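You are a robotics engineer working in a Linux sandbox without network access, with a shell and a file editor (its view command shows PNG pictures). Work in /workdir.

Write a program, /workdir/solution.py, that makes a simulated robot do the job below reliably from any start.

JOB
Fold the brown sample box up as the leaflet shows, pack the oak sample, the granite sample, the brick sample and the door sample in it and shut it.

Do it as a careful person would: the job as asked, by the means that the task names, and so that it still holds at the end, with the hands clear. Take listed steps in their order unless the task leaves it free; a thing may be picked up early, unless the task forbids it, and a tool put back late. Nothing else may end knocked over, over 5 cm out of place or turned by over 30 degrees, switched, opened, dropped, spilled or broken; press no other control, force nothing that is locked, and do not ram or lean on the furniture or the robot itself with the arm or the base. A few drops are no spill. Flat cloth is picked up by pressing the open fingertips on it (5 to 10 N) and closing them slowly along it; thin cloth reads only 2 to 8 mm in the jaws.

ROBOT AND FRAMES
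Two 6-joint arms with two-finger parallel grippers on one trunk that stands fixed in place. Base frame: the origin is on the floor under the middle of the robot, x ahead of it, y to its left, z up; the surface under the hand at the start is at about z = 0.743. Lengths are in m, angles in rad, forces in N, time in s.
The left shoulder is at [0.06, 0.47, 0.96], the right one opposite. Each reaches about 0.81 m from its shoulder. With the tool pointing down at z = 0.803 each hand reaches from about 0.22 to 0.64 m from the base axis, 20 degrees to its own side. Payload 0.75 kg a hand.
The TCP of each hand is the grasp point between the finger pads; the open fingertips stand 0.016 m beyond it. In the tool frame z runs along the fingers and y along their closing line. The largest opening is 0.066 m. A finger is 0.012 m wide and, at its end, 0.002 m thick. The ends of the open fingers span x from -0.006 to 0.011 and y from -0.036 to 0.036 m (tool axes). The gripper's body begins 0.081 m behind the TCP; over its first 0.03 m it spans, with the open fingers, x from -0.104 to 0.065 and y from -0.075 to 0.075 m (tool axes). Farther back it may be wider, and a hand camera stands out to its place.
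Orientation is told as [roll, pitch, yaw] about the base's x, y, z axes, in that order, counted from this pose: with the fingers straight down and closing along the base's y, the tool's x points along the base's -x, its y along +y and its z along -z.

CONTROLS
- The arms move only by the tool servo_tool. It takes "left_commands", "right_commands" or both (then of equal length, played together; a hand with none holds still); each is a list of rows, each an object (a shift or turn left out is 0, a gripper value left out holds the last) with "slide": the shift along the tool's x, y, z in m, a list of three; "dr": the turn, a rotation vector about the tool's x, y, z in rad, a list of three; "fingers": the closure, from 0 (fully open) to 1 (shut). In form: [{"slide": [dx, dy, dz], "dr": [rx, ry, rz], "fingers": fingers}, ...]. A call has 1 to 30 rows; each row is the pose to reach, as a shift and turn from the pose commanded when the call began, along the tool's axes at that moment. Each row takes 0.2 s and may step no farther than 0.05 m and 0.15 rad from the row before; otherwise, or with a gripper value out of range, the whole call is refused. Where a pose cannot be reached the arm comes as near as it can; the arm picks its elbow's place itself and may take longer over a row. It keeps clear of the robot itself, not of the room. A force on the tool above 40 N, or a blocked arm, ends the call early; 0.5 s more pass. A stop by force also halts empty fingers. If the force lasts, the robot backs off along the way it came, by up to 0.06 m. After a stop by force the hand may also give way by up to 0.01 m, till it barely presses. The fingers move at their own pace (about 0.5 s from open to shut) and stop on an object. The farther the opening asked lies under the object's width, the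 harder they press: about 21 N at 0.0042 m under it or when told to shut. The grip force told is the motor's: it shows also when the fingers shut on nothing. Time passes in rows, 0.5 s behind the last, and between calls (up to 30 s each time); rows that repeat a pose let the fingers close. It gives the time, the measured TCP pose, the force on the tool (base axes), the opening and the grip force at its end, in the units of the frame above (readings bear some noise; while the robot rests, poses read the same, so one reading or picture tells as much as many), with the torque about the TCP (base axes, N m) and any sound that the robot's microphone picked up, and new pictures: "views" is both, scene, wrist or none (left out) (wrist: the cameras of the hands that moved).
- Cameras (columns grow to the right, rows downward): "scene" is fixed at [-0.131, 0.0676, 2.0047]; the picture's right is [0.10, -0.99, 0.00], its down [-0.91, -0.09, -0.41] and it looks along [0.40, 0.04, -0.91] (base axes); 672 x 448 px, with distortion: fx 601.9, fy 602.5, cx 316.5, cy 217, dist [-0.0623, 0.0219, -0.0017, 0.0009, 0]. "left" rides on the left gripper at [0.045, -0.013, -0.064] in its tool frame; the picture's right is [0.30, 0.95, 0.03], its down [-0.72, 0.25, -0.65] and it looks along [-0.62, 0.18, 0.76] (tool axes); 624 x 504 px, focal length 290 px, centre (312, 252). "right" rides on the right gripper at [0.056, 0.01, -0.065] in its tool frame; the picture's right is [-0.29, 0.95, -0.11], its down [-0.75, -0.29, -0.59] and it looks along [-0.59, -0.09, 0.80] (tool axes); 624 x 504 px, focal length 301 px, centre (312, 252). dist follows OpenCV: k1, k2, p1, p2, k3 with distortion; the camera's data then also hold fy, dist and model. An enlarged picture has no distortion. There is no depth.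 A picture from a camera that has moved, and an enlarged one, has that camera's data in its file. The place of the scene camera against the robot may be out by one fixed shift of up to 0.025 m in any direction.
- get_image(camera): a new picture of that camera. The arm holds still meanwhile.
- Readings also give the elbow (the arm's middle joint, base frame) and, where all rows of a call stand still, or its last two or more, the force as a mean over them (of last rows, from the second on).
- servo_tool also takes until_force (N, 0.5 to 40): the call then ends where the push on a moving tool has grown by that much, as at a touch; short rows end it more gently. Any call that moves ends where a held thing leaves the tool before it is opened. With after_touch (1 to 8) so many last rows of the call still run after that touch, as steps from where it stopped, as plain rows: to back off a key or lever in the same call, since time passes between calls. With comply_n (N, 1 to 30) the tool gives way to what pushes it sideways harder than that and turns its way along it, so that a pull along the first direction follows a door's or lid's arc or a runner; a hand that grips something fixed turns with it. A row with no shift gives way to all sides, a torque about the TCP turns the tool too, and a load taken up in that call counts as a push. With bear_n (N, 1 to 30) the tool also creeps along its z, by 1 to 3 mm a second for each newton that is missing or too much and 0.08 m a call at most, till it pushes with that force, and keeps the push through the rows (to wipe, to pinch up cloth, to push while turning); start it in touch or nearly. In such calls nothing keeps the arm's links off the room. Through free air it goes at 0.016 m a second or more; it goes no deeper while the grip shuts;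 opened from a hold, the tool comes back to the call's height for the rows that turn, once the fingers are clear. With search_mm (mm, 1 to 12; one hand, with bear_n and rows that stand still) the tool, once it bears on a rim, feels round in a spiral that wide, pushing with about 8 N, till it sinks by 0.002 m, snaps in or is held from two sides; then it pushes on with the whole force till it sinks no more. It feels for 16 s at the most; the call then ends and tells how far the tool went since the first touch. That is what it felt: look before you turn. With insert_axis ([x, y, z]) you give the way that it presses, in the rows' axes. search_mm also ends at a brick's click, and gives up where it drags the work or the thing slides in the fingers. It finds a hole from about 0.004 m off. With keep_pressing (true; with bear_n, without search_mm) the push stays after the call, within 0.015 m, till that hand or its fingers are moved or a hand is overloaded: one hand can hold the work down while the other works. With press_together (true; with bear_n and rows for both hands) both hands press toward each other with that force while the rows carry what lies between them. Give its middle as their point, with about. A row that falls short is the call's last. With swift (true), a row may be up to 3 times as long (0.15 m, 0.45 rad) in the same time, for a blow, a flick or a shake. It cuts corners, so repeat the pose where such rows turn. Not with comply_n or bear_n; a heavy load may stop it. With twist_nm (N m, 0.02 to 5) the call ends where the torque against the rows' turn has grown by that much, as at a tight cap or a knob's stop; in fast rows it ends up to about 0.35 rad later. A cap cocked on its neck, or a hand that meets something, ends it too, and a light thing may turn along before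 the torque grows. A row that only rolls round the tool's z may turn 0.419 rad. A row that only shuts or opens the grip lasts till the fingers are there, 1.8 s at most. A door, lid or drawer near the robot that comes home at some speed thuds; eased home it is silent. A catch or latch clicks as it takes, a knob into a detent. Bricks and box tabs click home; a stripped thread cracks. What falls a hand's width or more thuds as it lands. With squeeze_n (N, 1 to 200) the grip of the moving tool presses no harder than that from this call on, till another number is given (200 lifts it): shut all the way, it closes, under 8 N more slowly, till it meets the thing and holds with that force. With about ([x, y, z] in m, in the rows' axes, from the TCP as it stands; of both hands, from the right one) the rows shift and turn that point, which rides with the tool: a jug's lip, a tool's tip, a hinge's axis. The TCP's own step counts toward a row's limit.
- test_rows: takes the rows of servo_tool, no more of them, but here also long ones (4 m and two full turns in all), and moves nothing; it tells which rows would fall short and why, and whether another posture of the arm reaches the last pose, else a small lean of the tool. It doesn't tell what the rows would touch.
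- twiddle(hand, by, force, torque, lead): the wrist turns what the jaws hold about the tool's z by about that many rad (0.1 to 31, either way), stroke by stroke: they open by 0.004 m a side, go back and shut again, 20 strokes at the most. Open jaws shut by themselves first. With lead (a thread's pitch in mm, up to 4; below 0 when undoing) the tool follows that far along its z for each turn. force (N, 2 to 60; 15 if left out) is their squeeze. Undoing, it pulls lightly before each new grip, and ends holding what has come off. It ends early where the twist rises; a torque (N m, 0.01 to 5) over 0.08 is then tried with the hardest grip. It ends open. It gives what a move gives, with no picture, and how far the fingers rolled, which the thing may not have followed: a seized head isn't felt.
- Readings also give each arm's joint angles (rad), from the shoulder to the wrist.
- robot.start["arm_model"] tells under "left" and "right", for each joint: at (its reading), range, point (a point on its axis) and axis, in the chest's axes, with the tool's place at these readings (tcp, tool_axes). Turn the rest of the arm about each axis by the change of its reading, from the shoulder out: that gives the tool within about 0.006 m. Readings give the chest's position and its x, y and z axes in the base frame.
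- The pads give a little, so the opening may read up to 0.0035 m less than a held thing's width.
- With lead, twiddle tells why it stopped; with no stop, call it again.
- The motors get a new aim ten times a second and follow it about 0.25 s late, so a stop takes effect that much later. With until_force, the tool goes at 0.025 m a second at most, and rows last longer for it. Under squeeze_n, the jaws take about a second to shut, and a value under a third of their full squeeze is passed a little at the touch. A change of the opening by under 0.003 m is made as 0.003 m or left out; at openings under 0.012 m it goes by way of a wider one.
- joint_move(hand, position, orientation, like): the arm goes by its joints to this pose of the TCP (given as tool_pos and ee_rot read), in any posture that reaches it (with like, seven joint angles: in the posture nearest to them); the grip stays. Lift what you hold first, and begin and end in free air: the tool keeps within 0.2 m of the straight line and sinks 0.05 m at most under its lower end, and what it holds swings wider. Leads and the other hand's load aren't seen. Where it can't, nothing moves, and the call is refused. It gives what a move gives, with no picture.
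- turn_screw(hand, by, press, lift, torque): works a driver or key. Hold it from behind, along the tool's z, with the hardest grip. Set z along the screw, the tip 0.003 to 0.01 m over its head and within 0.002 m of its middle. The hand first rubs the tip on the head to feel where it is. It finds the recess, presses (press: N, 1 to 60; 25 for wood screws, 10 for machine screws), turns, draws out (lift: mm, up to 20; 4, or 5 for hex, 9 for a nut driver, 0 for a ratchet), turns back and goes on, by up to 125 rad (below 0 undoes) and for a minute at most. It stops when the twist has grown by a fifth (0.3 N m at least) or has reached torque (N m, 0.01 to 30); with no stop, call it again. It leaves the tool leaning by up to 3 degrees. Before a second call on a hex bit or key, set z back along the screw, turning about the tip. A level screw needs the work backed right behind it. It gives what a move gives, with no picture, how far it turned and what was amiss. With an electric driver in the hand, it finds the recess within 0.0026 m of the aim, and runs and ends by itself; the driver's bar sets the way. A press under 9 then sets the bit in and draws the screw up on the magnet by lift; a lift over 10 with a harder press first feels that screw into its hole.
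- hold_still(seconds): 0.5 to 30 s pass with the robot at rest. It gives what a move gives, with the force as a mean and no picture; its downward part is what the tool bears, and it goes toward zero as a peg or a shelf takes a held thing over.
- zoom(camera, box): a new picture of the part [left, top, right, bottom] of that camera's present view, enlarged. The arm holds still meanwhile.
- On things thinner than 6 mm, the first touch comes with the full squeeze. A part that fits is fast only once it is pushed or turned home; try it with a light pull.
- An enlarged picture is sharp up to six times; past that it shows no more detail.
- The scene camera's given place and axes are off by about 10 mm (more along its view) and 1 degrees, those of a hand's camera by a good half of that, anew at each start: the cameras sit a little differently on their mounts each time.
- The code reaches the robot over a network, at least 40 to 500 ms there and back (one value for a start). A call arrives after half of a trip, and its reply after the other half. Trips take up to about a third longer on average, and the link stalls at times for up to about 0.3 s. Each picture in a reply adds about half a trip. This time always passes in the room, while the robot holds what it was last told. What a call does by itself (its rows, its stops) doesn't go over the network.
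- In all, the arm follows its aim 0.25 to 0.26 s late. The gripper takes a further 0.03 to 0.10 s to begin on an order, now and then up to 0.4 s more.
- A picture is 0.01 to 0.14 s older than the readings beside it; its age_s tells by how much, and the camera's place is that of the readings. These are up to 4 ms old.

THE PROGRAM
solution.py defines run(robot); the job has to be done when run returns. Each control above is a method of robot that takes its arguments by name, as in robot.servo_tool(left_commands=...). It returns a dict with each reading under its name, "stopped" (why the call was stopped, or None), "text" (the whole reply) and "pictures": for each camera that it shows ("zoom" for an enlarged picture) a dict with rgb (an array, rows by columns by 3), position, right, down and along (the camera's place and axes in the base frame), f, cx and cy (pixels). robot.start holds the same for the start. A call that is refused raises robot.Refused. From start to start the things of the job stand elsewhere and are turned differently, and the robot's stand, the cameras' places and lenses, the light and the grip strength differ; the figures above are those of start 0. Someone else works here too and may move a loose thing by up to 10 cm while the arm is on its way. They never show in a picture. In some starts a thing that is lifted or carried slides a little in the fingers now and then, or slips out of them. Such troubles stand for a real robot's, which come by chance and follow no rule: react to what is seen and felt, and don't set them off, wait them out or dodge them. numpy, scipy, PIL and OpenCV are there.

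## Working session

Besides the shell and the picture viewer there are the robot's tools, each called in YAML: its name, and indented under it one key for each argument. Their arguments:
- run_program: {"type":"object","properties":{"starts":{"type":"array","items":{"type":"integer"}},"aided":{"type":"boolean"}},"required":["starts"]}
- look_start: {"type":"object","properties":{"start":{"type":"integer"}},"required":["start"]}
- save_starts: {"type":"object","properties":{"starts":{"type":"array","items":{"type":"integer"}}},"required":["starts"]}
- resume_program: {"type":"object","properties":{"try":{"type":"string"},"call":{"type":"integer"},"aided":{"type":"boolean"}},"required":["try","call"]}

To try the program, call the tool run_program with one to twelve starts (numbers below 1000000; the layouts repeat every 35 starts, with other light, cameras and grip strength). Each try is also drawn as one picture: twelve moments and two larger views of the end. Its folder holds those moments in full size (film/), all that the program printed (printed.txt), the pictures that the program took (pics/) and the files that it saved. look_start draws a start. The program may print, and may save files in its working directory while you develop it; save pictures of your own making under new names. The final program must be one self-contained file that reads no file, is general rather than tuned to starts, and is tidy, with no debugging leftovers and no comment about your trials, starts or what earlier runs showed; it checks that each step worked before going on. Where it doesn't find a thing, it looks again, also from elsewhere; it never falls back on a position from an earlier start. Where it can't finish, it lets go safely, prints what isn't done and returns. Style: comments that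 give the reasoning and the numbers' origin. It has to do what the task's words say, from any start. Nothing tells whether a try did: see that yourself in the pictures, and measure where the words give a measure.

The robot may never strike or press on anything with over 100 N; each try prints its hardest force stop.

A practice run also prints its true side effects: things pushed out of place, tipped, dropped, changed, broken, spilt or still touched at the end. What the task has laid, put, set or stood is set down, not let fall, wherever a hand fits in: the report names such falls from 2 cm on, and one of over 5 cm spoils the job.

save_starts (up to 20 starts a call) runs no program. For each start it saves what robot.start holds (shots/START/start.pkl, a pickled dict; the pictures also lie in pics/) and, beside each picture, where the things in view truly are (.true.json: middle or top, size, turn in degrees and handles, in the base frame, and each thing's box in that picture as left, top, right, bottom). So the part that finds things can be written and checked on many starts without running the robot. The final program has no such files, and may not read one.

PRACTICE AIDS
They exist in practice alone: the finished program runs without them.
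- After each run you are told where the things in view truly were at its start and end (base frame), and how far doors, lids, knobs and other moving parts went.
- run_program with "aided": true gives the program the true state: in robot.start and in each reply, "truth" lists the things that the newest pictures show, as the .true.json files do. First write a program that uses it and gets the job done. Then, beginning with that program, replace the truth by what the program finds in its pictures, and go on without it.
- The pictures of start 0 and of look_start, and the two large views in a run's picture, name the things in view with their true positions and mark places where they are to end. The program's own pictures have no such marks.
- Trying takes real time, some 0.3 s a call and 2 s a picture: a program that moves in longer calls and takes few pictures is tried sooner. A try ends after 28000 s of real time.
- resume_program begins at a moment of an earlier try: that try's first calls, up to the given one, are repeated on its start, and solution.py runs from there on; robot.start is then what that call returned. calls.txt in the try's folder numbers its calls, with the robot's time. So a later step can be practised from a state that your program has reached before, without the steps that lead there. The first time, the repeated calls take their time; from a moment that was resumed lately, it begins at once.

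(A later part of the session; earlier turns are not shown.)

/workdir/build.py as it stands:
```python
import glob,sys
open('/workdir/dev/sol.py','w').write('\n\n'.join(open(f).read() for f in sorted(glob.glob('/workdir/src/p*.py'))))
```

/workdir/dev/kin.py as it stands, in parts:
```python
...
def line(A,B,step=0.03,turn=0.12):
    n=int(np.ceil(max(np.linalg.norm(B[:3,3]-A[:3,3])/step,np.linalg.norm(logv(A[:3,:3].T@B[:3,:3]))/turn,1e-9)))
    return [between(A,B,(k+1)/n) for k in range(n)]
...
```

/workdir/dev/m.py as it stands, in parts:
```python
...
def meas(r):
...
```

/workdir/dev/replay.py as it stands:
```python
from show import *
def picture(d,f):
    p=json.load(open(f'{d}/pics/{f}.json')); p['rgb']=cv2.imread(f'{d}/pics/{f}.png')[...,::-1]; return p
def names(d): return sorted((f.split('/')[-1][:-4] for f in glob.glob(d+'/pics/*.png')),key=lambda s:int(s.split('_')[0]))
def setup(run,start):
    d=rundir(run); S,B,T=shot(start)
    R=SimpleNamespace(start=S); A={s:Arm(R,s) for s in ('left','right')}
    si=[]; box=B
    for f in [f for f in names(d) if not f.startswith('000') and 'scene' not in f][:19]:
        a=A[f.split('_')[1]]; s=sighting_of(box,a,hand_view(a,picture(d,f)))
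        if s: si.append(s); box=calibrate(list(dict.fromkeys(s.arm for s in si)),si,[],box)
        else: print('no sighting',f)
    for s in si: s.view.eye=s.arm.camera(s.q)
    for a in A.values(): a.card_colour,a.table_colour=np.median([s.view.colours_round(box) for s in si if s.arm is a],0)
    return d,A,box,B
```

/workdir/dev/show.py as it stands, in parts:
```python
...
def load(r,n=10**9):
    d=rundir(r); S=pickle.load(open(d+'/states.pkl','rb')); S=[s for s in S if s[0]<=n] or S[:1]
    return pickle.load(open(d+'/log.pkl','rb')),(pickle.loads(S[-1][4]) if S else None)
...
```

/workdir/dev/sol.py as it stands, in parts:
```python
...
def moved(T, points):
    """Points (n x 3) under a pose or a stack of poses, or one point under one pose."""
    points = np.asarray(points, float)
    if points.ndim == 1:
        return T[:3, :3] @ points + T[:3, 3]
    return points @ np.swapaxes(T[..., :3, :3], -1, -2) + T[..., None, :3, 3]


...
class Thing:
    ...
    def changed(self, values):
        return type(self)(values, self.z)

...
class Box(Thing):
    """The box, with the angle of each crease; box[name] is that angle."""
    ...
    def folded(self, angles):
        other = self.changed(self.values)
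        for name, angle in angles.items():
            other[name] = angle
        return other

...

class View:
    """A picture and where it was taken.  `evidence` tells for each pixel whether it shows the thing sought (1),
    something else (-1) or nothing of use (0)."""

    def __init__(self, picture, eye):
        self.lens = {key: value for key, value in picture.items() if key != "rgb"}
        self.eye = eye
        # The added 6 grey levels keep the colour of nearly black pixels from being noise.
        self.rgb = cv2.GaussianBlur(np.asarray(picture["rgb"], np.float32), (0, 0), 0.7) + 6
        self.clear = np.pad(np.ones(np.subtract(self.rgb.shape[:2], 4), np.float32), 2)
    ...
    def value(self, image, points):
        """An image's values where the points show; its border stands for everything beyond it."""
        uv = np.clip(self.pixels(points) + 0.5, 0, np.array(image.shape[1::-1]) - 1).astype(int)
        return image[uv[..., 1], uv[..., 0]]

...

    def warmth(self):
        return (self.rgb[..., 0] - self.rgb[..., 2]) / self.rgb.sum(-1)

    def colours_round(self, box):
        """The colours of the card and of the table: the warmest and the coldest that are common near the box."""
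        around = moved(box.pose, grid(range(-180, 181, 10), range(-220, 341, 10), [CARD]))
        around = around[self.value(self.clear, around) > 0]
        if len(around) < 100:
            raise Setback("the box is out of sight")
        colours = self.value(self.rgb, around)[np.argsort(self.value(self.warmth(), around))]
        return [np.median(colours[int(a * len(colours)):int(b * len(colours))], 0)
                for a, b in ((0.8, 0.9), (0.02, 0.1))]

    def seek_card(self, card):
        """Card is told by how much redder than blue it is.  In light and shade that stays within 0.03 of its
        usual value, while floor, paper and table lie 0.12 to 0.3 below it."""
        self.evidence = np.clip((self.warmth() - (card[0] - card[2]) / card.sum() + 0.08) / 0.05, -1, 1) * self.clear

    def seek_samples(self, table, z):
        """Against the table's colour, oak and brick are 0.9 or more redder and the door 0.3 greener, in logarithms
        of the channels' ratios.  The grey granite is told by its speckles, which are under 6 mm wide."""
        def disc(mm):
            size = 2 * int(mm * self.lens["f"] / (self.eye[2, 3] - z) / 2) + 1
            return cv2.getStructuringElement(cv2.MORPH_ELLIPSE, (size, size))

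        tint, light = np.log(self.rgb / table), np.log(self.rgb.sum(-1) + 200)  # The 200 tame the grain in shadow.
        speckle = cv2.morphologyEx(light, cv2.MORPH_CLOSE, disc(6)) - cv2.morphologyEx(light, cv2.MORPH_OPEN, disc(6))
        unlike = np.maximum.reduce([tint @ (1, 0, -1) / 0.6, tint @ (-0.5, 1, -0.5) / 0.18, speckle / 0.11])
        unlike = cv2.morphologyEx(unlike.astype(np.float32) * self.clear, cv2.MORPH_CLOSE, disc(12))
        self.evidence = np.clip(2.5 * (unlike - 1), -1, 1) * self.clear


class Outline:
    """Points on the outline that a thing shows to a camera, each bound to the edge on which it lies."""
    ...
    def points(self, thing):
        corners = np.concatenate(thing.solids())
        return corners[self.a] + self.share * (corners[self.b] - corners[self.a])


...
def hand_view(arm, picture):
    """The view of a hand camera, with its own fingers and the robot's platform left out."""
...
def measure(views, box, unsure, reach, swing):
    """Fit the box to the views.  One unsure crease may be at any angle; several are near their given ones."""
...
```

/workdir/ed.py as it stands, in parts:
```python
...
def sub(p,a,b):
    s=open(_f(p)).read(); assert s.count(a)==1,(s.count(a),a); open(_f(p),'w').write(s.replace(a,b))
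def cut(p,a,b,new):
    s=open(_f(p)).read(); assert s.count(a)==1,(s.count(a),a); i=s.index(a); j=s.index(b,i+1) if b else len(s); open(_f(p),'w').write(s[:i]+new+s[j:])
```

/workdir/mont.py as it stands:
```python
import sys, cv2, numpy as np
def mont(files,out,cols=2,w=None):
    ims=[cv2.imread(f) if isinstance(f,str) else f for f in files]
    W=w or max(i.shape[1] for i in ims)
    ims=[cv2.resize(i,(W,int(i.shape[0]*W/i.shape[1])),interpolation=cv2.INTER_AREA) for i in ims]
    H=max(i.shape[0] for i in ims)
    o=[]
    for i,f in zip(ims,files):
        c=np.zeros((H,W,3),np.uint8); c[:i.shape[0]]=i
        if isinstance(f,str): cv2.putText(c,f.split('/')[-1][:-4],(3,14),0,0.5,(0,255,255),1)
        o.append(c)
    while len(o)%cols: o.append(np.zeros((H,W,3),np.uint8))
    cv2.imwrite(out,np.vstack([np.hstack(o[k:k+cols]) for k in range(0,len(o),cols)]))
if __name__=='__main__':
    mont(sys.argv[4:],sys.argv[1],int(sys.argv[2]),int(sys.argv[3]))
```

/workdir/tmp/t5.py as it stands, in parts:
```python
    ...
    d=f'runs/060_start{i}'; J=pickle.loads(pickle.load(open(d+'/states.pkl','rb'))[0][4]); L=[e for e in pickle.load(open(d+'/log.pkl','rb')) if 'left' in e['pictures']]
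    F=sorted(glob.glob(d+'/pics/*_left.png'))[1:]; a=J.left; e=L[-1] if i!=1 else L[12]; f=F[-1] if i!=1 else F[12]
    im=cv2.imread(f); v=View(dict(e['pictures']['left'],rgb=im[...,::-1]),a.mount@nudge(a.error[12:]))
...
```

View /workdir/tmp/o.png

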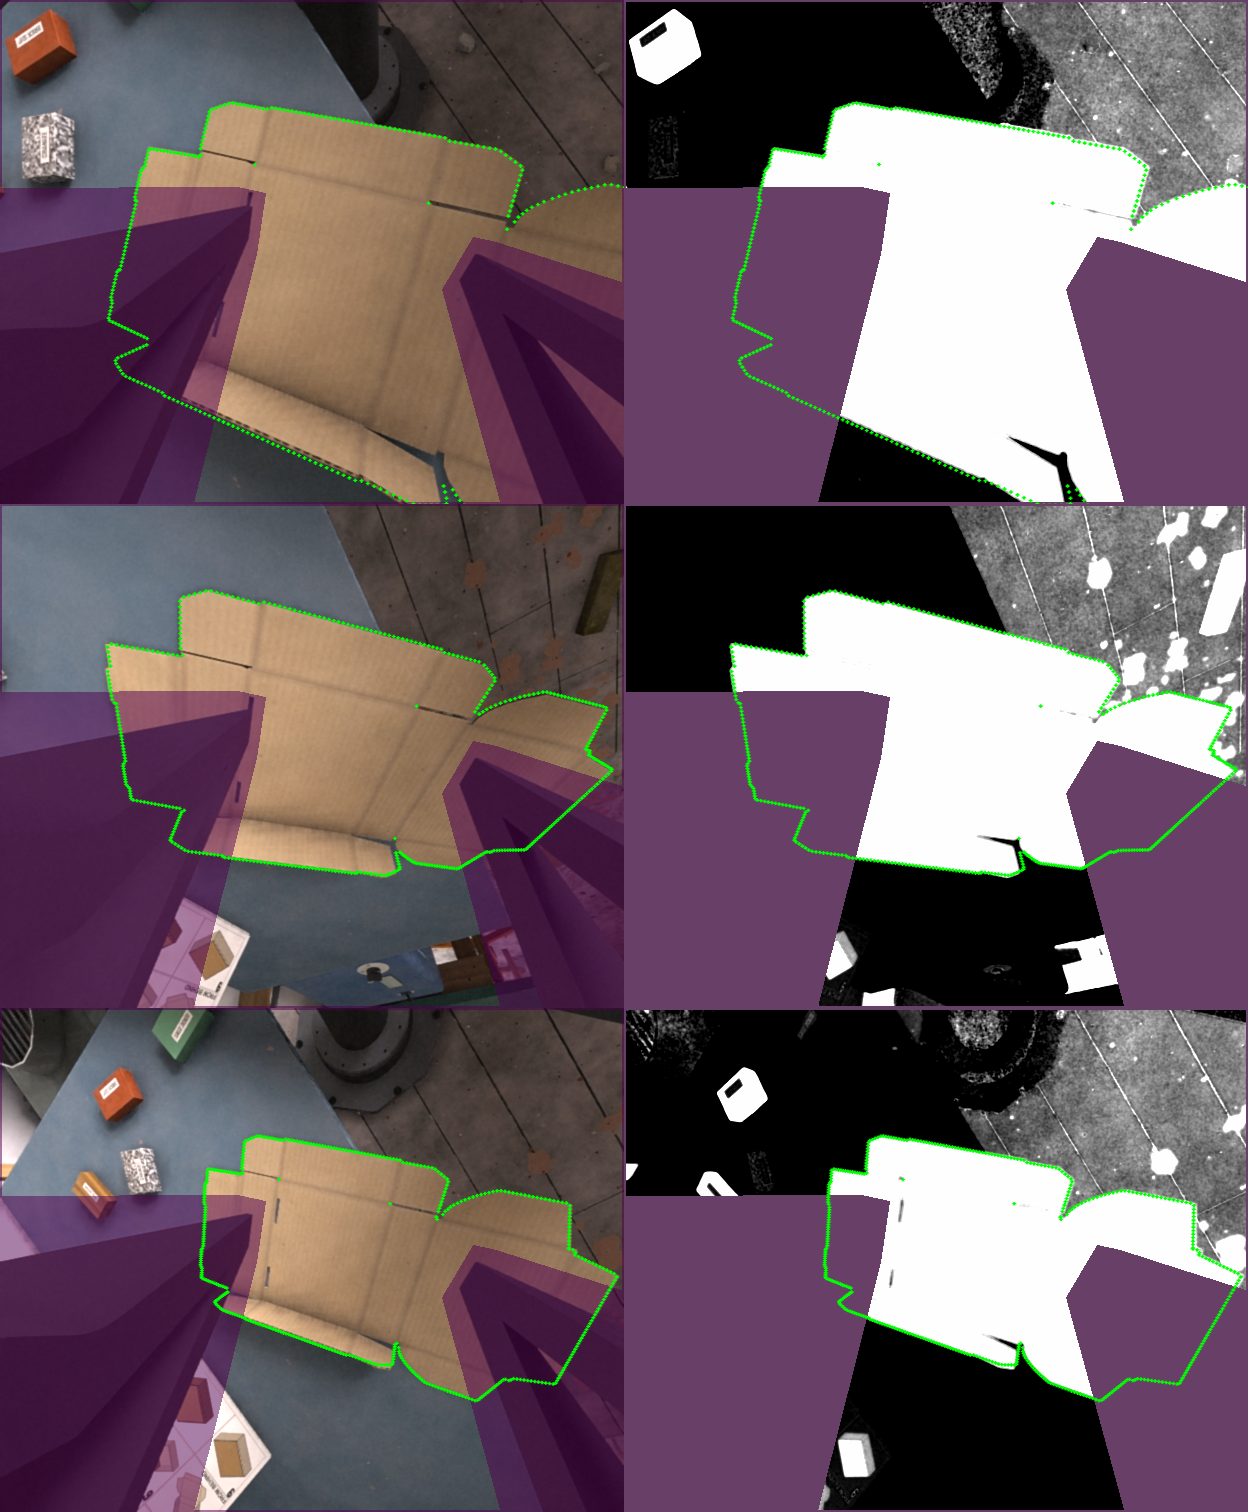

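```bash
cd /workdir; cat dev/harness.py | head -80; ls runs | tail -50 | tr '\n' ' '; ls shots | tr '\n' ' '
```

```text
"""Development wrapper: logs calls, truth and states; resumes from saved states."""
import sys, pickle, glob, time, traceback, functools, copy
import numpy as np
np.set_printoptions(precision=1,suppress=True,linewidth=220)
P=None
def _proxy(): return P
SHORT={'bottom':'b','front wall':'fw','wall top':'wt','inner wall':'iw','back wall':'bw','lid':'l','tuck':'lf','far side':'rs','near side':'ls','far front ear':'rfe','near front ear':'lfe','far back ear':'rbe','near back ear':'lbe','far wing':'rlw','near wing':'llw'}
class Proxy:
    def __init__(s,robot): s.r=robot; s.start=robot.start; s.n=0; s.log=[]; s.truth={}; s.ang={}; s.last=robot.start; s.fmax=0; s.txt=open('log.txt','w'); s.states=[]; s.meas=[]; s.depth=0
    def __reduce__(s): return _proxy,()
    def say(s,*a): a=[{k:round(v) for k,v in x.items() if abs(v)>1} if isinstance(x,dict) else x for x in a]; print(s.n,'%.0fs'%s.last['t'],' '*s.depth,*a,file=s.txt,flush=True)
    def __getattr__(s,name):
        if name.startswith('__'): raise AttributeError(name)
        f=getattr(s.r,name)
        if name=='Refused': return f
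        def call(**kw):
            try: r=f(**kw)
            except s.r.Refused as e: s.say('REFUSED',name,str(e)[:200]); raise
            s.n+=1
            if 'left_tool_pos' in r: s.last=r; s.fmax=max(s.fmax,np.linalg.norm(r['left_ft_force']))
            e={k:v for k,v in r.items() if k!='pictures'}; e['call']=name; e['n']=s.n; e['pictures']={c:{k:v for k,v in p.items() if k!='rgb'} for c,p in r.get('pictures',{}).items()}
            for c,p in r.get('pictures',{}).items(): p['id']=(s.n,c)
            if hasattr(s,'job'): e['at']=s.job.left.aim(); e['st']={h:(a.command.copy(),a.q.copy(),a.drift.copy(),kw.get(h+'_commands',[None])[-1],len(kw.get(h+'_commands',[]))) for h in ('left','right') for a in [getattr(s.job,h)]}
            s.log.append(e)
            for o in r.get('truth') or []:
                s.truth[o['name']]=o
                if 'now' in o: s.ang[''.join(w[0] for w in o['name'].split()[3:])]=o['now']
            if r.get('stopped'): s.say('STOP',r['stopped'][:110])
            for l in r['text'].split('\n'):
                if 'heard' in l or 'reach' in l: s.say('!',l[:170])
            return r
        return call
def fmt(a):
    if isinstance(a,(float,np.floating)): return '%.1f'%a
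    if isinstance(a,np.ndarray) and a.shape==(4,4): return str(a[:3,3].round())
    if hasattr(a,'values') and not callable(a.values): return str(a.values[:3].round())
    if callable(a): return ''
    if isinstance(a,(tuple,list)): return ' '.join(map(fmt,a))
    return str(a)[:40]
def state(job):
    b=job.box; T=P.truth.get('brown sample box'); L=P.__dict__.setdefault('shown',{}); o=[]
    for n,k in SHORT.items():
        v=(b[n],P.ang.get(k,np.nan))
        if max(abs(np.nan_to_num(np.subtract(v,L.get(n,(0,0))))))>2: L[n]=np.nan_to_num(v); o.append('%s=%.0f/%.0f'%(k,*v))
    return ' '.join(['%.0f %.0f %.1f'%tuple(b.values[:3])]+(['(d%.0f,%.0f,%.0f t%s)'%(*(b.values[:3]-[T['centre'][0]*1e3,T['centre'][1]*1e3,T['yaw']]),T.get('tilt'))] if T else [])+o).replace('/nan','')
def nearest(s):
    o=[(np.linalg.norm(np.array(o['centre'][:2])*1e3-s.values[:2]),n,o) for n,o in P.truth.items() if n.endswith('sample') and 'goal' not in n]
    if not o: return ''
    d,n,o=min(o,key=lambda x:x[0]); return '%s d%s %.0f size%s'%(n[:5],(s.values[:2]-np.array(o['centre'][:2])*1e3).round(),(s.values[2]-o['yaw']+90)%180-90,np.array(o.get('size',0))*1e3) if d<40 else '-'
def instrument(M):
    def traced(cls,name,after=None,before=True):
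        f=getattr(cls,name,None)
        if f is None: return
        @functools.wraps(f)
        def g(*a,**k):
            if before: P.say(name,fmt([getattr(x,'side',x) for x in a[1:]])); P.depth+=1
            try: r=f(*a,**k)
            except M.Setback as e:
                if not hasattr(e,'told'): e.told=1; P.say('SETBACK in',name,str(e)[:100])
                raise
            finally: P.depth-=before
            if after: after(r,*a)
            return r
        setattr(cls,name,g)
    def looked(r,job,*a): P.say('look',state(job),'n%d %.2f F%.0f'%(P.fit.points,P.fit.share,P.fmax)); P.fmax=0; keep()
    def measured(r,views,box,*a): P.fit=r if P.__dict__.get('fitn')!=P.n or r.points*r.share**3>P.fit.points*P.fit.share**3 else P.fit; P.fitn=P.n; P.meas.append(dict(n=P.n,views=[(v.lens,v.eye,np.packbits(v.clear>0)) for v in views],box=(box.values.copy(),box.z),args=a,out=r.thing.values.copy(),ang=dict(P.ang),truth=dict(P.truth)))
    for n in [n for c in M.Job.__mro__[:-1] for n,f in vars(c).items() if callable(f) and n[0]!='_' and n not in ('steps','pinch','steady','stop_steadying','withdraw','lid_gap','expect','rests','best_rest','free_round','from_box','room_for','in_tray','hemmed_in','look_in_tray','count_as_packed','release','reach_for','handle','let_creep','lean_share','work','park','travel','picture','scene','view_from','look','hover','handles','choose','approach','for_samples','samples_in','sight_blank','touch_blank','find_blank','attempt')]: traced(M.Job,n)
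    traced(M.Job,'look',looked,False); traced(M,'measure',measured,False)
    traced(M,'in_place',lambda r,*a:r<.8 and P.say('in_place %.2f'%r),False)
    traced(M,'fit_sample',lambda r,*a:P.say('sample',r.thing.values,r.points,'%.2f'%r.share,M.is_sample(r),nearest(r.thing)),False)
    traced(M,'find_in_tray',lambda r,v,b,s:P.say('tray',M.moved(M.inv(b.pose),r[0].pose[:3,3])[:2].round(),'%.2f'%r[1]),False)
    traced(M.Arm,'bear',lambda r,*a:None,False)
    traced(M.Room,'choose',lambda r,*a:P.say('choose',r[0].round(),*r[1],'lee %.0f'%r[2]),False)
    traced(M,'lid_rise',lambda r,*a:P.say('lid_gap',r),False)
    traced(M,'sighting_of',lambda r,*a:r or P.say('no sighting'),False)
    traced(M,'find_leaflet',lambda r,*a:P.say('leaflet',fmt(r)),False)
def keep():
    j=copy.copy(P.job)
    for k in ('sightings','scene_view'): j.__dict__.pop(k,None)
    P.states.append((P.n,P.last['t'],np.array(P.last['left_tool_pos']),P.step,pickle.dumps(j),dict(P.ang)))
076_start4 076_start5 076_start6 076_start8 077_start10 077_start11 077_start12 077_start13 077_start14 077_start15 077_start17 077_start18 077_start19 077_start5 077_start7 077_start9 078_start35 078_start36 078_start37 078_start38 078_start39 078_start40 078_start41 078_start42 078_start43 078_start49 078_start50 078_start51 079_start39 079_start40 079_start42 079_start44 079_start45 079_start46 079_start47 079_start49 079_start52 079_start53 080_start20 080_start21 080_start22 080_start23 080_start24 080_start25 080_start26 080_start27 080_start28 080_start29 080_start30 080_start31 0 1 10 11 12 13 14 15 16 17 18 19 2 3 30 4 5 6 7 8 9 
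```

save_starts:
  starts: [20,21,22,23,24,25,26,27,28,29,31]

```text
shots/20: start.pkl, pics/000_scene.true.json, pics/000_right.true.json, pics/000_left.true.json
shots/21: start.pkl, pics/000_scene.true.json, pics/000_right.true.json, pics/000_left.true.json
shots/22: start.pkl, pics/000_scene.true.json, pics/000_right.true.json, pics/000_left.true.json
shots/23: start.pkl, pics/000_scene.true.json, pics/000_right.true.json, pics/000_left.true.json
shots/24: start.pkl, pics/000_scene.true.json, pics/000_right.true.json, pics/000_left.true.json
shots/25: start.pkl, pics/000_scene.true.json, pics/000_right.true.json, pics/000_left.true.json
shots/26: start.pkl, pics/000_scene.true.json, pics/000_right.true.json, pics/000_left.true.json
shots/27: start.pkl, pics/000_scene.true.json, pics/000_right.true.json, pics/000_left.true.json
shots/28: start.pkl, pics/000_scene.true.json, pics/000_right.true.json, pics/000_left.true.json
shots/29: start.pkl, pics/000_scene.true.json, pics/000_right.true.json, pics/000_left.true.json
shots/31: start.pkl, pics/000_scene.true.json, pics/000_right.true.json, pics/000_left.true.json
```

```bash
cd /workdir; cat dev/m.py; ls runs/079_start39; sed -n 80,130p dev/harness.py; cat tmp/stub.py; python3 -c "import matplotlib; print(matplotlib.__version__)"
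```

```text
"""m.py RUN n [n...]: redo a measurement offline and draw it"""
from show import *
def meas(r):
    L,J=load(r); PP=pics(r,L); out=[]
    for m in pickle.load(open(rundir(r)+'/meas.pkl','rb')):
        def views(m=m):
            V=[]
            for lens,eye,clear in m['views']:
                v=View(dict(lens,rgb=cv2.imread(PP[lens['id'][0]][2])[...,::-1]),eye); v.clear=np.unpackbits(clear)[:504*624].reshape(504,624).astype(np.float32); v.seek_card(J.left.card_colour); V.append(v)
            return V
        m['V']=views; m['true']=Box(np.r_[m['out'][:3],[m['ang'].get(harness.SHORT[n],0) for n in CREASES]],m['box'][1]); out.append(m)
    return out
if __name__=='__main__':
    ims=[]
    for a in sys.argv[1:]:
        r,n=a.split(':'); m=[m for m in meas(r) if m['n']==int(n)][0]; V=m['V']()
        f=measure(V,Box(*m["box"]),*(m["args"]+(130,30))[:3]); print(f.thing.values,f.points,f.share,'\n',m['true'].values)
        for v in V[:2]: ims+=[draw(v,f.thing)]
        ims+=[draw(V[1],f.thing,ev=True)]
    cv2.imwrite('/workdir/tmp/m.png',np.vstack([np.hstack(ims[k:k+3]) for k in range(0,len(ims),3)]))
calls.txt
film
film.png
log.pkl
log.txt
meas.pkl
pics
printed.txt
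solution.py
states.pkl
    P.states.append((P.n,P.last['t'],np.array(P.last['left_tool_pos']),P.step,pickle.dumps(j),dict(P.ang)))
def main(M,until=99,extra=None,step=None):
    instrument(M)
    def run(robot):
        global P; P=Proxy(robot); P.step=0; t0=time.time()
        if robot.start['t']<.5: P.job=M.Job(P)
        else:
            for f in sorted(glob.glob('/workdir/runs/*/states.pkl'))[::-1]:
                m=[s for s in pickle.load(open(f,'rb')) if abs(robot.start['t']-s[1])<1.5 and abs(s[2]-robot.start['left_tool_pos']).max()<.002]
                if m: P.n,_,_,P.step,j,P.ang=m[-1]; P.job=pickle.loads(j); break
        for k,v in vars(M.Job(P)).items() if 'left' in robot.start.get('pictures',{}) and 'right' in robot.start['pictures'] else dict(outcomes=[{}],packed=[],carried=None).items(): P.job.__dict__.setdefault(k,v)
        for a in (P.job.left,P.job.right): a.__dict__.setdefault('clicks',2*P.job.__dict__.get('front_locked',0))
        if step is not None: P.step=step
        try:
            for P.step,(_,f) in list(enumerate(P.job.steps()))[P.step:until]:
                if P.n: keep()
                P.job.attempt(_,f)
            P.step=max(P.step,min(until,len(list(P.job.steps())))); keep()
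            if extra: extra(P.job,P)
            P.say('DONE',state(P.job))
        except Exception: P.say('FAILED',[(f.name,f.lineno) for f in traceback.extract_tb(sys.exc_info()[2]) if f.name!='g'][-5:],repr(sys.exc_info()[1])[:300])
        finally:
            P.say('real %.0fs cpu %.0fs'%(time.time()-t0,time.process_time()))
            for n in ('log','states','meas'): pickle.dump(getattr(P,n),open(n+'.pkl','wb'))
    return run
import sys; sys.path.insert(0,'/workdir/dev')
import sol, harness
run=harness.main(sol)Traceback (most recent call last):
  File "<string>", line 1, in <module>
    import matplotlib; print(matplotlib.__version__)
    ^^^^^^^^^^^^^^^^^
ModuleNotFoundError: No module named 'matplotlib'
```

```bash
cd /workdir; cat > dev/d.py <<'E'
from m import *
out={}
for d in sorted(glob.glob('/workdir/runs/07[789]_*')):
    r=d.split('/')[-1]
    try: L,J=load(r); M=meas(r)
    except Exception as e: print(r,e); continue
    I,O=[],[]
    for m in M[::2]:
        b=Box(m['out'],m['box'][1])
        for v in m['V']()[:2]:
            o=Outline(v,b,4); P=[moved(b.pose,o.points(b)+k*o.outward) for k in (-3.5,4.5)]
            ok=(v.value(v.clear,P[0])>0)&(v.value(v.clear,P[1])>0)
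            I.append(v.value(v.rgb,P[0])[ok]); O.append(v.value(v.rgb,P[1])[ok])
    out[r]=(J.left.card_colour,J.left.table_colour,np.concatenate(I),np.concatenate(O))
pickle.dump(out,open('/workdir/tmp/col.pkl','wb'))
E
time ./py dev/d.py
```

```text
real	0m48.760s
user	0m43.967s
sys	0m1.648s
```

```bash
cd /workdir; cat > dev/d.py <<'E'
from replay import *
C=pickle.load(open('/workdir/tmp/col.pkl','rb'))
if '080_30' not in C:
    d,A,box,B=setup('080_start30',30); L=A['left']
    b=box.changed(np.r_[498,242,7.8,box.values[3:]]).folded({'far side':86.6}); I,O=[],[]
    for f in [f for f in names(d) if int(f[:3])>=254]:
        v=hand_view(L,picture(d,f)); o=Outline(v,b,4); P=[moved(b.pose,o.points(b)+k*o.outward) for k in (-3.5,4.5)]
        ok=(v.value(v.clear,P[0])>0)&(v.value(v.clear,P[1])>0)
        I.append(v.value(v.rgb,P[0])[ok]); O.append(v.value(v.rgb,P[1])[ok])
    C['080_30']=(L.card_colour,L.table_colour,np.concatenate(I),np.concatenate(O)); pickle.dump(C,open('/workdir/tmp/col.pkl','wb'))
def feats(c,card):
    f=lambda c:np.stack([(c[...,0]-c[...,2])/c.sum(-1),(c[...,1]-c[...,2])/c.sum(-1),np.log(c.sum(-1))],-1)
    return f(c)-f(card)
def plot(keys,i,j,lims):
    im=np.zeros((400,500,3))
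    for ch,k in ((1,2),(2,3)):
        F=np.concatenate([feats(C[r][k],C[r][0]) for r in keys])
        H=np.histogram2d(-F[:,j],F[:,i],(200,250),[(-lims[j][1],-lims[j][0]),lims[i]])[0]
        im[...,ch]=cv2.resize(np.log1p(H)/np.log1p(H.max()),(500,400),interpolation=0)**.6*255
    im=im.astype(np.uint8)
    for x in np.arange(-.5,.2,.1):
        u=int((x-lims[i][0])/np.ptp(lims[i])*500); cv2.line(im,(u,0),(u,400),(90,60,60)); cv2.putText(im,'%.1f'%x,(u,395),0,.4,(255,255,255))
    for y in (np.arange(-.5,.2,.05) if j==1 else np.arange(-3,2,.5)):
        u=int((lims[j][1]-y)/np.ptp(lims[j])*400); cv2.line(im,(0,u),(500,u),(90,60,60)); cv2.putText(im,'%.2f'%y,(0,u),0,.4,(255,255,255))
    return im
lims=[(-.4,.12),(-.2,.07),(-2.2,1)]
K=list(C)
cv2.imwrite('/workdir/tmp/o.png',np.vstack([np.hstack([plot(k,0,1,lims),plot(k,0,2,lims)]) for k in (K[:-1],K[-1:])]))
print(sorted(round(float((c[0][0]-c[0][2])/c[0].sum()),3) for c in C.values()), C['080_30'][:2])
E
time ./py dev/d.py
```

```text
no sighting 013_left
no sighting 021_left
no sighting 024_left
no sighting 046_right
no sighting 052_right
no sighting 063_right
no sighting 077_left
[0.128, 0.129, 0.136, 0.139, 0.142, 0.142, 0.154, 0.158, 0.159, 0.161, 0.162, 0.165, 0.183, 0.184, 0.185, 0.185, 0.186, 0.186, 0.188, 0.188, 0.19, 0.191, 0.194, 0.197, 0.197, 0.203, 0.204, 0.206, 0.212, 0.217, 0.221, 0.221, 0.227, 0.229, 0.231] (array([123.2,  97.9,  74.5], dtype=float32), array([70.1, 76.5, 83.5], dtype=float32))
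real	0m8.630s
user	0m9.936s
sys	0m0.846s
```

View /workdir/tmp/o.png

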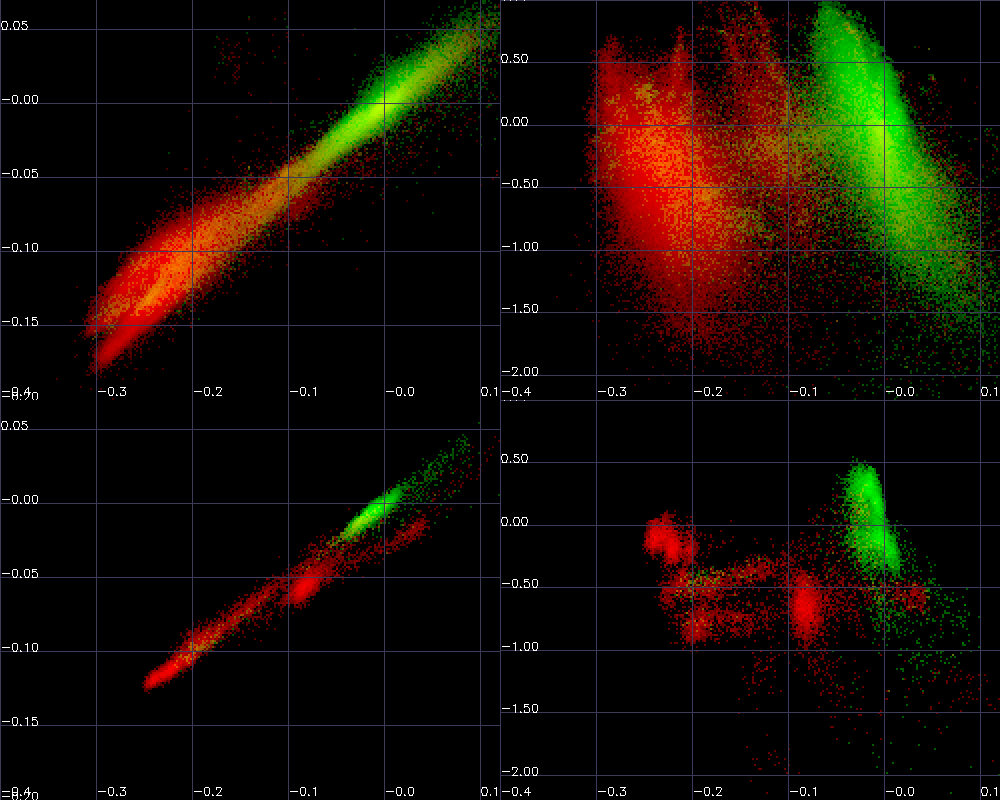

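```bash
cd /workdir; cat > dev/d.py <<'E'
from show import *
C=pickle.load(open('/workdir/tmp/col.pkl','rb'))
def ev(c,card,g,k,t):
    w=lambda c:c@np.array([1-g/2,g,-1-g/2])/c.sum(-1)
    return (w(c)-w(card)+k*np.minimum(np.log(c.sum(-1)/card.sum()),0)+t)/.05
np.set_printoptions(precision=3)
for g,k,t in [(0,0,.08),(0,.05,.08),(1,0,.08),(1,.03,.08),(1,.05,.08),(1,.05,.085),(2,0,.08),(2,.05,.08),(1,.07,.08),(0.5,.05,.08)]:
    s=np.array([[(a:=ev(c[2],c[0],g,k,t)>.25).mean(),(b:=ev(c[3],c[0],g,k,t)<-.25).mean(),(a&b).mean()] for c in C.values()])
    print(g,k,t,s[:-1].mean(0),np.sort(s[:-1,2])[:4],s[-1])
E
time ./py dev/d.py
```

```text
0 0 0.08 [0.976 0.968 0.944] [0.841 0.864 0.885 0.89 ] [0.984 0.617 0.602]
0 0.05 0.08 [0.972 0.974 0.947] [0.84  0.863 0.873 0.889] [0.982 0.89  0.872]
1 0 0.08 [0.973 0.97  0.944] [0.82  0.861 0.884 0.885] [0.984 0.782 0.767]
1 0.03 0.08 [0.972 0.974 0.946] [0.819 0.862 0.879 0.886] [0.982 0.888 0.872]
1 0.05 0.08 [0.97  0.976 0.946] [0.817 0.861 0.873 0.883] [0.981 0.908 0.89 ]
1 0.05 0.085 [0.974 0.974 0.949] [0.846 0.861 0.876 0.878] [0.982 0.901 0.884]
2 0 0.08 [0.969 0.971 0.942] [0.797 0.858 0.869 0.87 ] [0.984 0.861 0.846]
2 0.05 0.08 [0.965 0.977 0.942] [0.792 0.86  0.869 0.873] [0.979 0.92  0.9  ]
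1 0.07 0.08 [0.966 0.977 0.944] [0.814 0.86  0.861 0.879] [0.976 0.918 0.896]
0.5 0.05 0.08 [0.971 0.975 0.947] [0.828 0.863 0.873 0.886] [0.982 0.901 0.883]
real	0m0.612s
user	0m0.773s
sys	0m0.044s
```

```bash
cd /workdir; cp dev/sol.py tmp/sol_before.py; cat > tmp/e.py <<'E'
from ed import *
sub(4,'''        return (self.rgb[..., 0] - self.rgb[..., 2]) / self.rgb.sum(-1)
''','''XXX''')
sub(4,'''    def warmth(self):
XXX
''','')
sub(4,'''class View:
''','''def warmth(rgb):
    """By how much a colour is more yellow than blue."""
    return rgb @ np.float32((0.5, 1, -1.5)) / rgb.sum(-1)


class View:
''')
sub(4,'self.value(self.warmth(), around)','self.value(warmth(self.rgb), around)')
cut(4,'        """Card is told by how much redder','    def seek_samples','''        """Card is told by its warmth, which floor, paper and table lack by 0.1 to 0.3.  In shade, where it is lit by
        other card, it is warmer still, by 0.05 for each factor e; that sets it off from the dark, reddish floor."""
        expected = warmth(card) + 0.05 * np.maximum(np.log(card.sum() / self.rgb.sum(-1)), 0)
        self.evidence = np.clip((warmth(self.rgb) - expected + 0.085) / 0.05, -1, 1) * self.clear

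''')
E
cat ed.py; PYTHONPATH=. python3 tmp/e.py; python3 build.py; diff tmp/sol_before.py dev/sol.py; grep -n "warmth" dev/sol.py
```

```text
"""sub(file, old, new): exact, unique replacement; cut(file, start, end, new): replace from start up to end."""
import glob
def _f(p): return glob.glob(f'/workdir/src/p{p}*.py')[0] if len(str(p))==1 else p
def sub(p,a,b):
    s=open(_f(p)).read(); assert s.count(a)==1,(s.count(a),a); open(_f(p),'w').write(s.replace(a,b))
def cut(p,a,b,new):
    s=open(_f(p)).read(); assert s.count(a)==1,(s.count(a),a); i=s.index(a); j=s.index(b,i+1) if b else len(s); open(_f(p),'w').write(s[:i]+new+s[j:])
487a488,492
> def warmth(rgb):
>     """By how much a colour is more yellow than blue."""
>     return rgb @ np.float32((0.5, 1, -1.5)) / rgb.sum(-1)
> 
> 
533,535d537
<     def warmth(self):
<         return (self.rgb[..., 0] - self.rgb[..., 2]) / self.rgb.sum(-1)
< 
542c544
<         colours = self.value(self.rgb, around)[np.argsort(self.value(self.warmth(), around))]
---
>         colours = self.value(self.rgb, around)[np.argsort(self.value(warmth(self.rgb), around))]
547,549c549,552
<         """Card is told by how much redder than blue it is.  In light and shade that stays within 0.03 of its
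<         usual value, while floor, paper and table lie 0.12 to 0.3 below it."""
<         self.evidence = np.clip((self.warmth() - (card[0] - card[2]) / card.sum() + 0.08) / 0.05, -1, 1) * self.clear
---
>         """Card is told by its warmth, which floor, paper and table lack by 0.1 to 0.3.  In shade, where it is lit by
>         other card, it is warmer still, by 0.05 for each factor e; that sets it off from the dark, reddish floor."""
>         expected = warmth(card) + 0.05 * np.maximum(np.log(card.sum() / self.rgb.sum(-1)), 0)
>         self.evidence = np.clip((warmth(self.rgb) - expected + 0.085) / 0.05, -1, 1) * self.clear
488:def warmth(rgb):
544:        colours = self.value(self.rgb, around)[np.argsort(self.value(warmth(self.rgb), around))]
549:        """Card is told by its warmth, which floor, paper and table lack by 0.1 to 0.3.  In shade, where it is lit by
551:        expected = warmth(card) + 0.05 * np.maximum(np.log(card.sum() / self.rgb.sum(-1)), 0)
552:        self.evidence = np.clip((warmth(self.rgb) - expected + 0.085) / 0.05, -1, 1) * self.clear
```

```bash
cd /workdir; cat > dev/cmp.py <<'E'
from m import *
import sol
if sys.argv[1]=='old':
    def seek(self,card):
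        w=(self.rgb[...,0]-self.rgb[...,2])/self.rgb.sum(-1)
        self.evidence=np.clip((w-(card[0]-card[2])/card.sum()+.08)/.05,-1,1)*self.clear
    View.seek_card=seek
cv2.setNumThreads(1)
out={}
for d in sorted(glob.glob('/workdir/runs/07[789]_*')):
    r=d.split('/')[-1]
    for m in meas(r)[int(r[-1])%3::3]:
        f=measure(m['V'](),Box(*m["box"]),*(m["args"]+(130,30))[:3])
        T=m['truth'].get('brown sample box')
        out[r,m['n'],tuple(m['box'][0].round(1))]=(f.thing.values,f.points,f.share,m['true'].values,m['args'][0])
pickle.dump(out,open(f'/workdir/tmp/cmp_{sys.argv[1]}.pkl','wb'))
E
cat py; cd dev; export OMP_NUM_THREADS=1 OPENBLAS_NUM_THREADS=1; (time python3 cmp.py old) > ../tmp/a.txt 2>&1 & (time python3 cmp.py new) > ../tmp/b.txt 2>&1; wait; cat ../tmp/a.txt ../tmp/b.txt
```

```text
#!/bin/sh
cd /workdir; python3 build.py; PYTHONPATH=dev:$PYTHONPATH python3 "$@"
Still running in the background as job /tmp/bash_jobs.1000/2045b7974d3b (pid 17568).
```

```bash
cd /workdir; cat src/pb_packing.py; ls runs/080_start21/film
```

```text
# ---------------------------------------------------------------------------------------------------------- packing

Slot = namedtuple("Slot", "length x row")
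HANDOVER = np.array([380, 0, TABLE_ABOUT])  # The middle of where both hands reach.


def slots_for(lengths):
    """Places in the tray for two rows of two samples, 7 mm end to end.  The longest shares a row with the
    shortest, which keeps all from the side walls, where the lid's wings come down."""
    a, b, c, d = sorted(lengths)
    return [Slot(a, d / 2 + 3.5, 1), Slot(d, -a / 2 - 3.5, 1), Slot(b, c / 2 + 3.5, -1), Slot(c, -b / 2 - 3.5, -1)]


def in_slot(slot, width):
    """A sample's pose in the box's frame.  The rows lie 14 mm apart, for a finger."""
    return shift((slot.x, 1.5 + (width / 2 + 7) * slot.row, CARD))


class Packer(Placer):
    """Bringing the samples within the left hand's reach and laying them in the tray."""

    def bring_tray(self):
        """Slide the tray to where the left hand reaches its free slots, clear of the loose samples."""
        def over_slots(box, style):
            grasps = [box.pose @ in_slot(slot, 50) @ UPRIGHT[int(style.flip < 0)] for slot in self.slots]
            return [Way(raised(T, height), WIDEST) for T in grasps for height in (100, 0)]

        self.focus = 20 * Z
        self.approach(over_slots, left_of=max([110] + [sample.values[1] + 90 for sample in self.room.samples]))

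    def lay_in_tray(self, sample, hold):
        """Lay a sample in the slot for its length.  Return it as it is then seen to lie, or else as it was felt."""
        arm, slot = self.left, min(self.slots, key=lambda slot: abs(slot.length - sample.values[3]))
        self.take(arm, sample, hold)
        self.underway, place = sample, self.box.pose @ in_slot(slot, arm.opening() + 1.5)
        self.carry(arm, place @ UPRIGHT[self.room.leeway(arm, with_run_up(place @ UPRIGHT)).argmax()])
        if (arm.at() - arm.aim())[2, 3] > 8:
            raise Setback("a sample does not go down into the tray")
        self.release(arm)
        felt = Sample(np.r_[place[:2, 3], self.box.values[2], sample.values[3:]], place[2, 3])
        return self.look_in_tray() or felt

    def count_as_packed(self, sample):
        """Count a sample as packed if it lies in a free slot, and move the slot beside it along."""
        for slot in self.slots:
            off = inv(self.box.pose @ in_slot(slot, sample.values[4])) @ sample.pose
            if norm(off[:2, 3]) < 11 and abs(off[0, 1]) < sin(12):
                self.slots = [other._replace(x=other.x + off[0, 3] * (other.row == slot.row))
                              for other in self.slots if other is not slot]
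                self.packed.append(moved(inv(self.box.pose), sample.corners()))
                self.underway = None
                return True
        return False

    def hemmed_in(self, sample):
        """Whether the tray's walls or the packed samples leave no room for a finger beside a sample."""
        aside = sample.values[4] / 2 + 7
        tips = moved(inv(self.box.pose) @ sample.pose, grid((-7, 7), (-aside, aside), [7]))
        blocked = [((tips > corners.min(0)) & (tips < corners.max(0))).all(1) for corners in self.packed]
        return self.in_tray(sample) and (np.any(blocked) or np.any(abs(tips[:, :2]) > (84, 66)))

    def handle(self, sample):
        """Take a sample one stage on: into the tray if the left hand can take it upright, else to where it can.
        Return the sample if it is still loose and its place is known."""
        def upright(poses):
            return self.room_for(self.left, poses[..., None, :, :] @ UPRIGHT)

        if self.count_as_packed(sample):
            return None
        if not self.in_tray(sample) and self.from_box(sample.pose[:3, 3]) < 40:
            self.room.samples.append(sample)
            self.bring_tray()
            return self.room.samples.clear()  # With the tray out of the way, the sample is to be measured anew.
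        if sample.values[5] > sample.values[4]:  # Drawn across by its top, a sample on its edge tips back.
            return self.draw(sample, max(moved(sample.pose, [45 * Y, -45 * Y]), key=self.free_round))
        if upright(sample.pose).max() > -3 and not self.hemmed_in(sample):
            return self.lay_in_tray(sample, UPRIGHT[upright(sample.pose).argmax()])
        if self.in_tray(sample):
            return self.draw(sample, np.mean([self.box.pose @ in_slot(slot, 45) for slot in self.slots], 0)[:3, 3])
        return self.lay_elsewhere(sample, lambda poses: upright(poses).max(1) - 5) or self.draw(sample, HANDOVER)
00_0s.png
01_48s.png
02_101s.png
03_241s.png
04_379s.png
05_606s.png
06_840s.png
07_1050s.png
08_1294s.png
09_1789s.png
10_2212s.png
11_2712s.png
```

```bash
cd /workdir; cat > dev/ends.py <<'E'
"""ends.py RUN: for each start, the last hand pictures before the lid is closed and the last picture of all"""
import sys,glob,cv2,numpy as np
rows=[]
for d in sorted(glob.glob(f'/workdir/runs/{sys.argv[1]}_*')):
    fs=sorted(glob.glob(d+'/pics/*_left.png'),key=lambda f:int(f.split('/')[-1].split('_')[0]))
    def red(f):
        im=cv2.imread(f).astype(float)[40:330,120:560]; return ((im[...,2]>1.9*im[...,1])&(im[...,2]>60)).sum()
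    k=max([k for k in range(len(fs)-14,len(fs)) if red(fs[k])>1500],default=len(fs)-1)
    k-=int(sys.argv[2]) if len(sys.argv)>2 else 0
    r=np.hstack([cv2.resize(cv2.imread(f),(312,252),interpolation=cv2.INTER_AREA) for f in (fs[k],fs[-1])])
    cv2.putText(r,d.split('_')[-1],(5,245),0,.6,(0,255,255),2); rows.append(r)
rows+=[0*rows[0]]*(-len(rows)%3)
cv2.imwrite('/workdir/tmp/o.png',np.vstack([np.hstack(rows[k:k+3]) for k in range(0,len(rows),3)]))
E
python3 dev/ends.py 080 1
```

```text
(no output)
```

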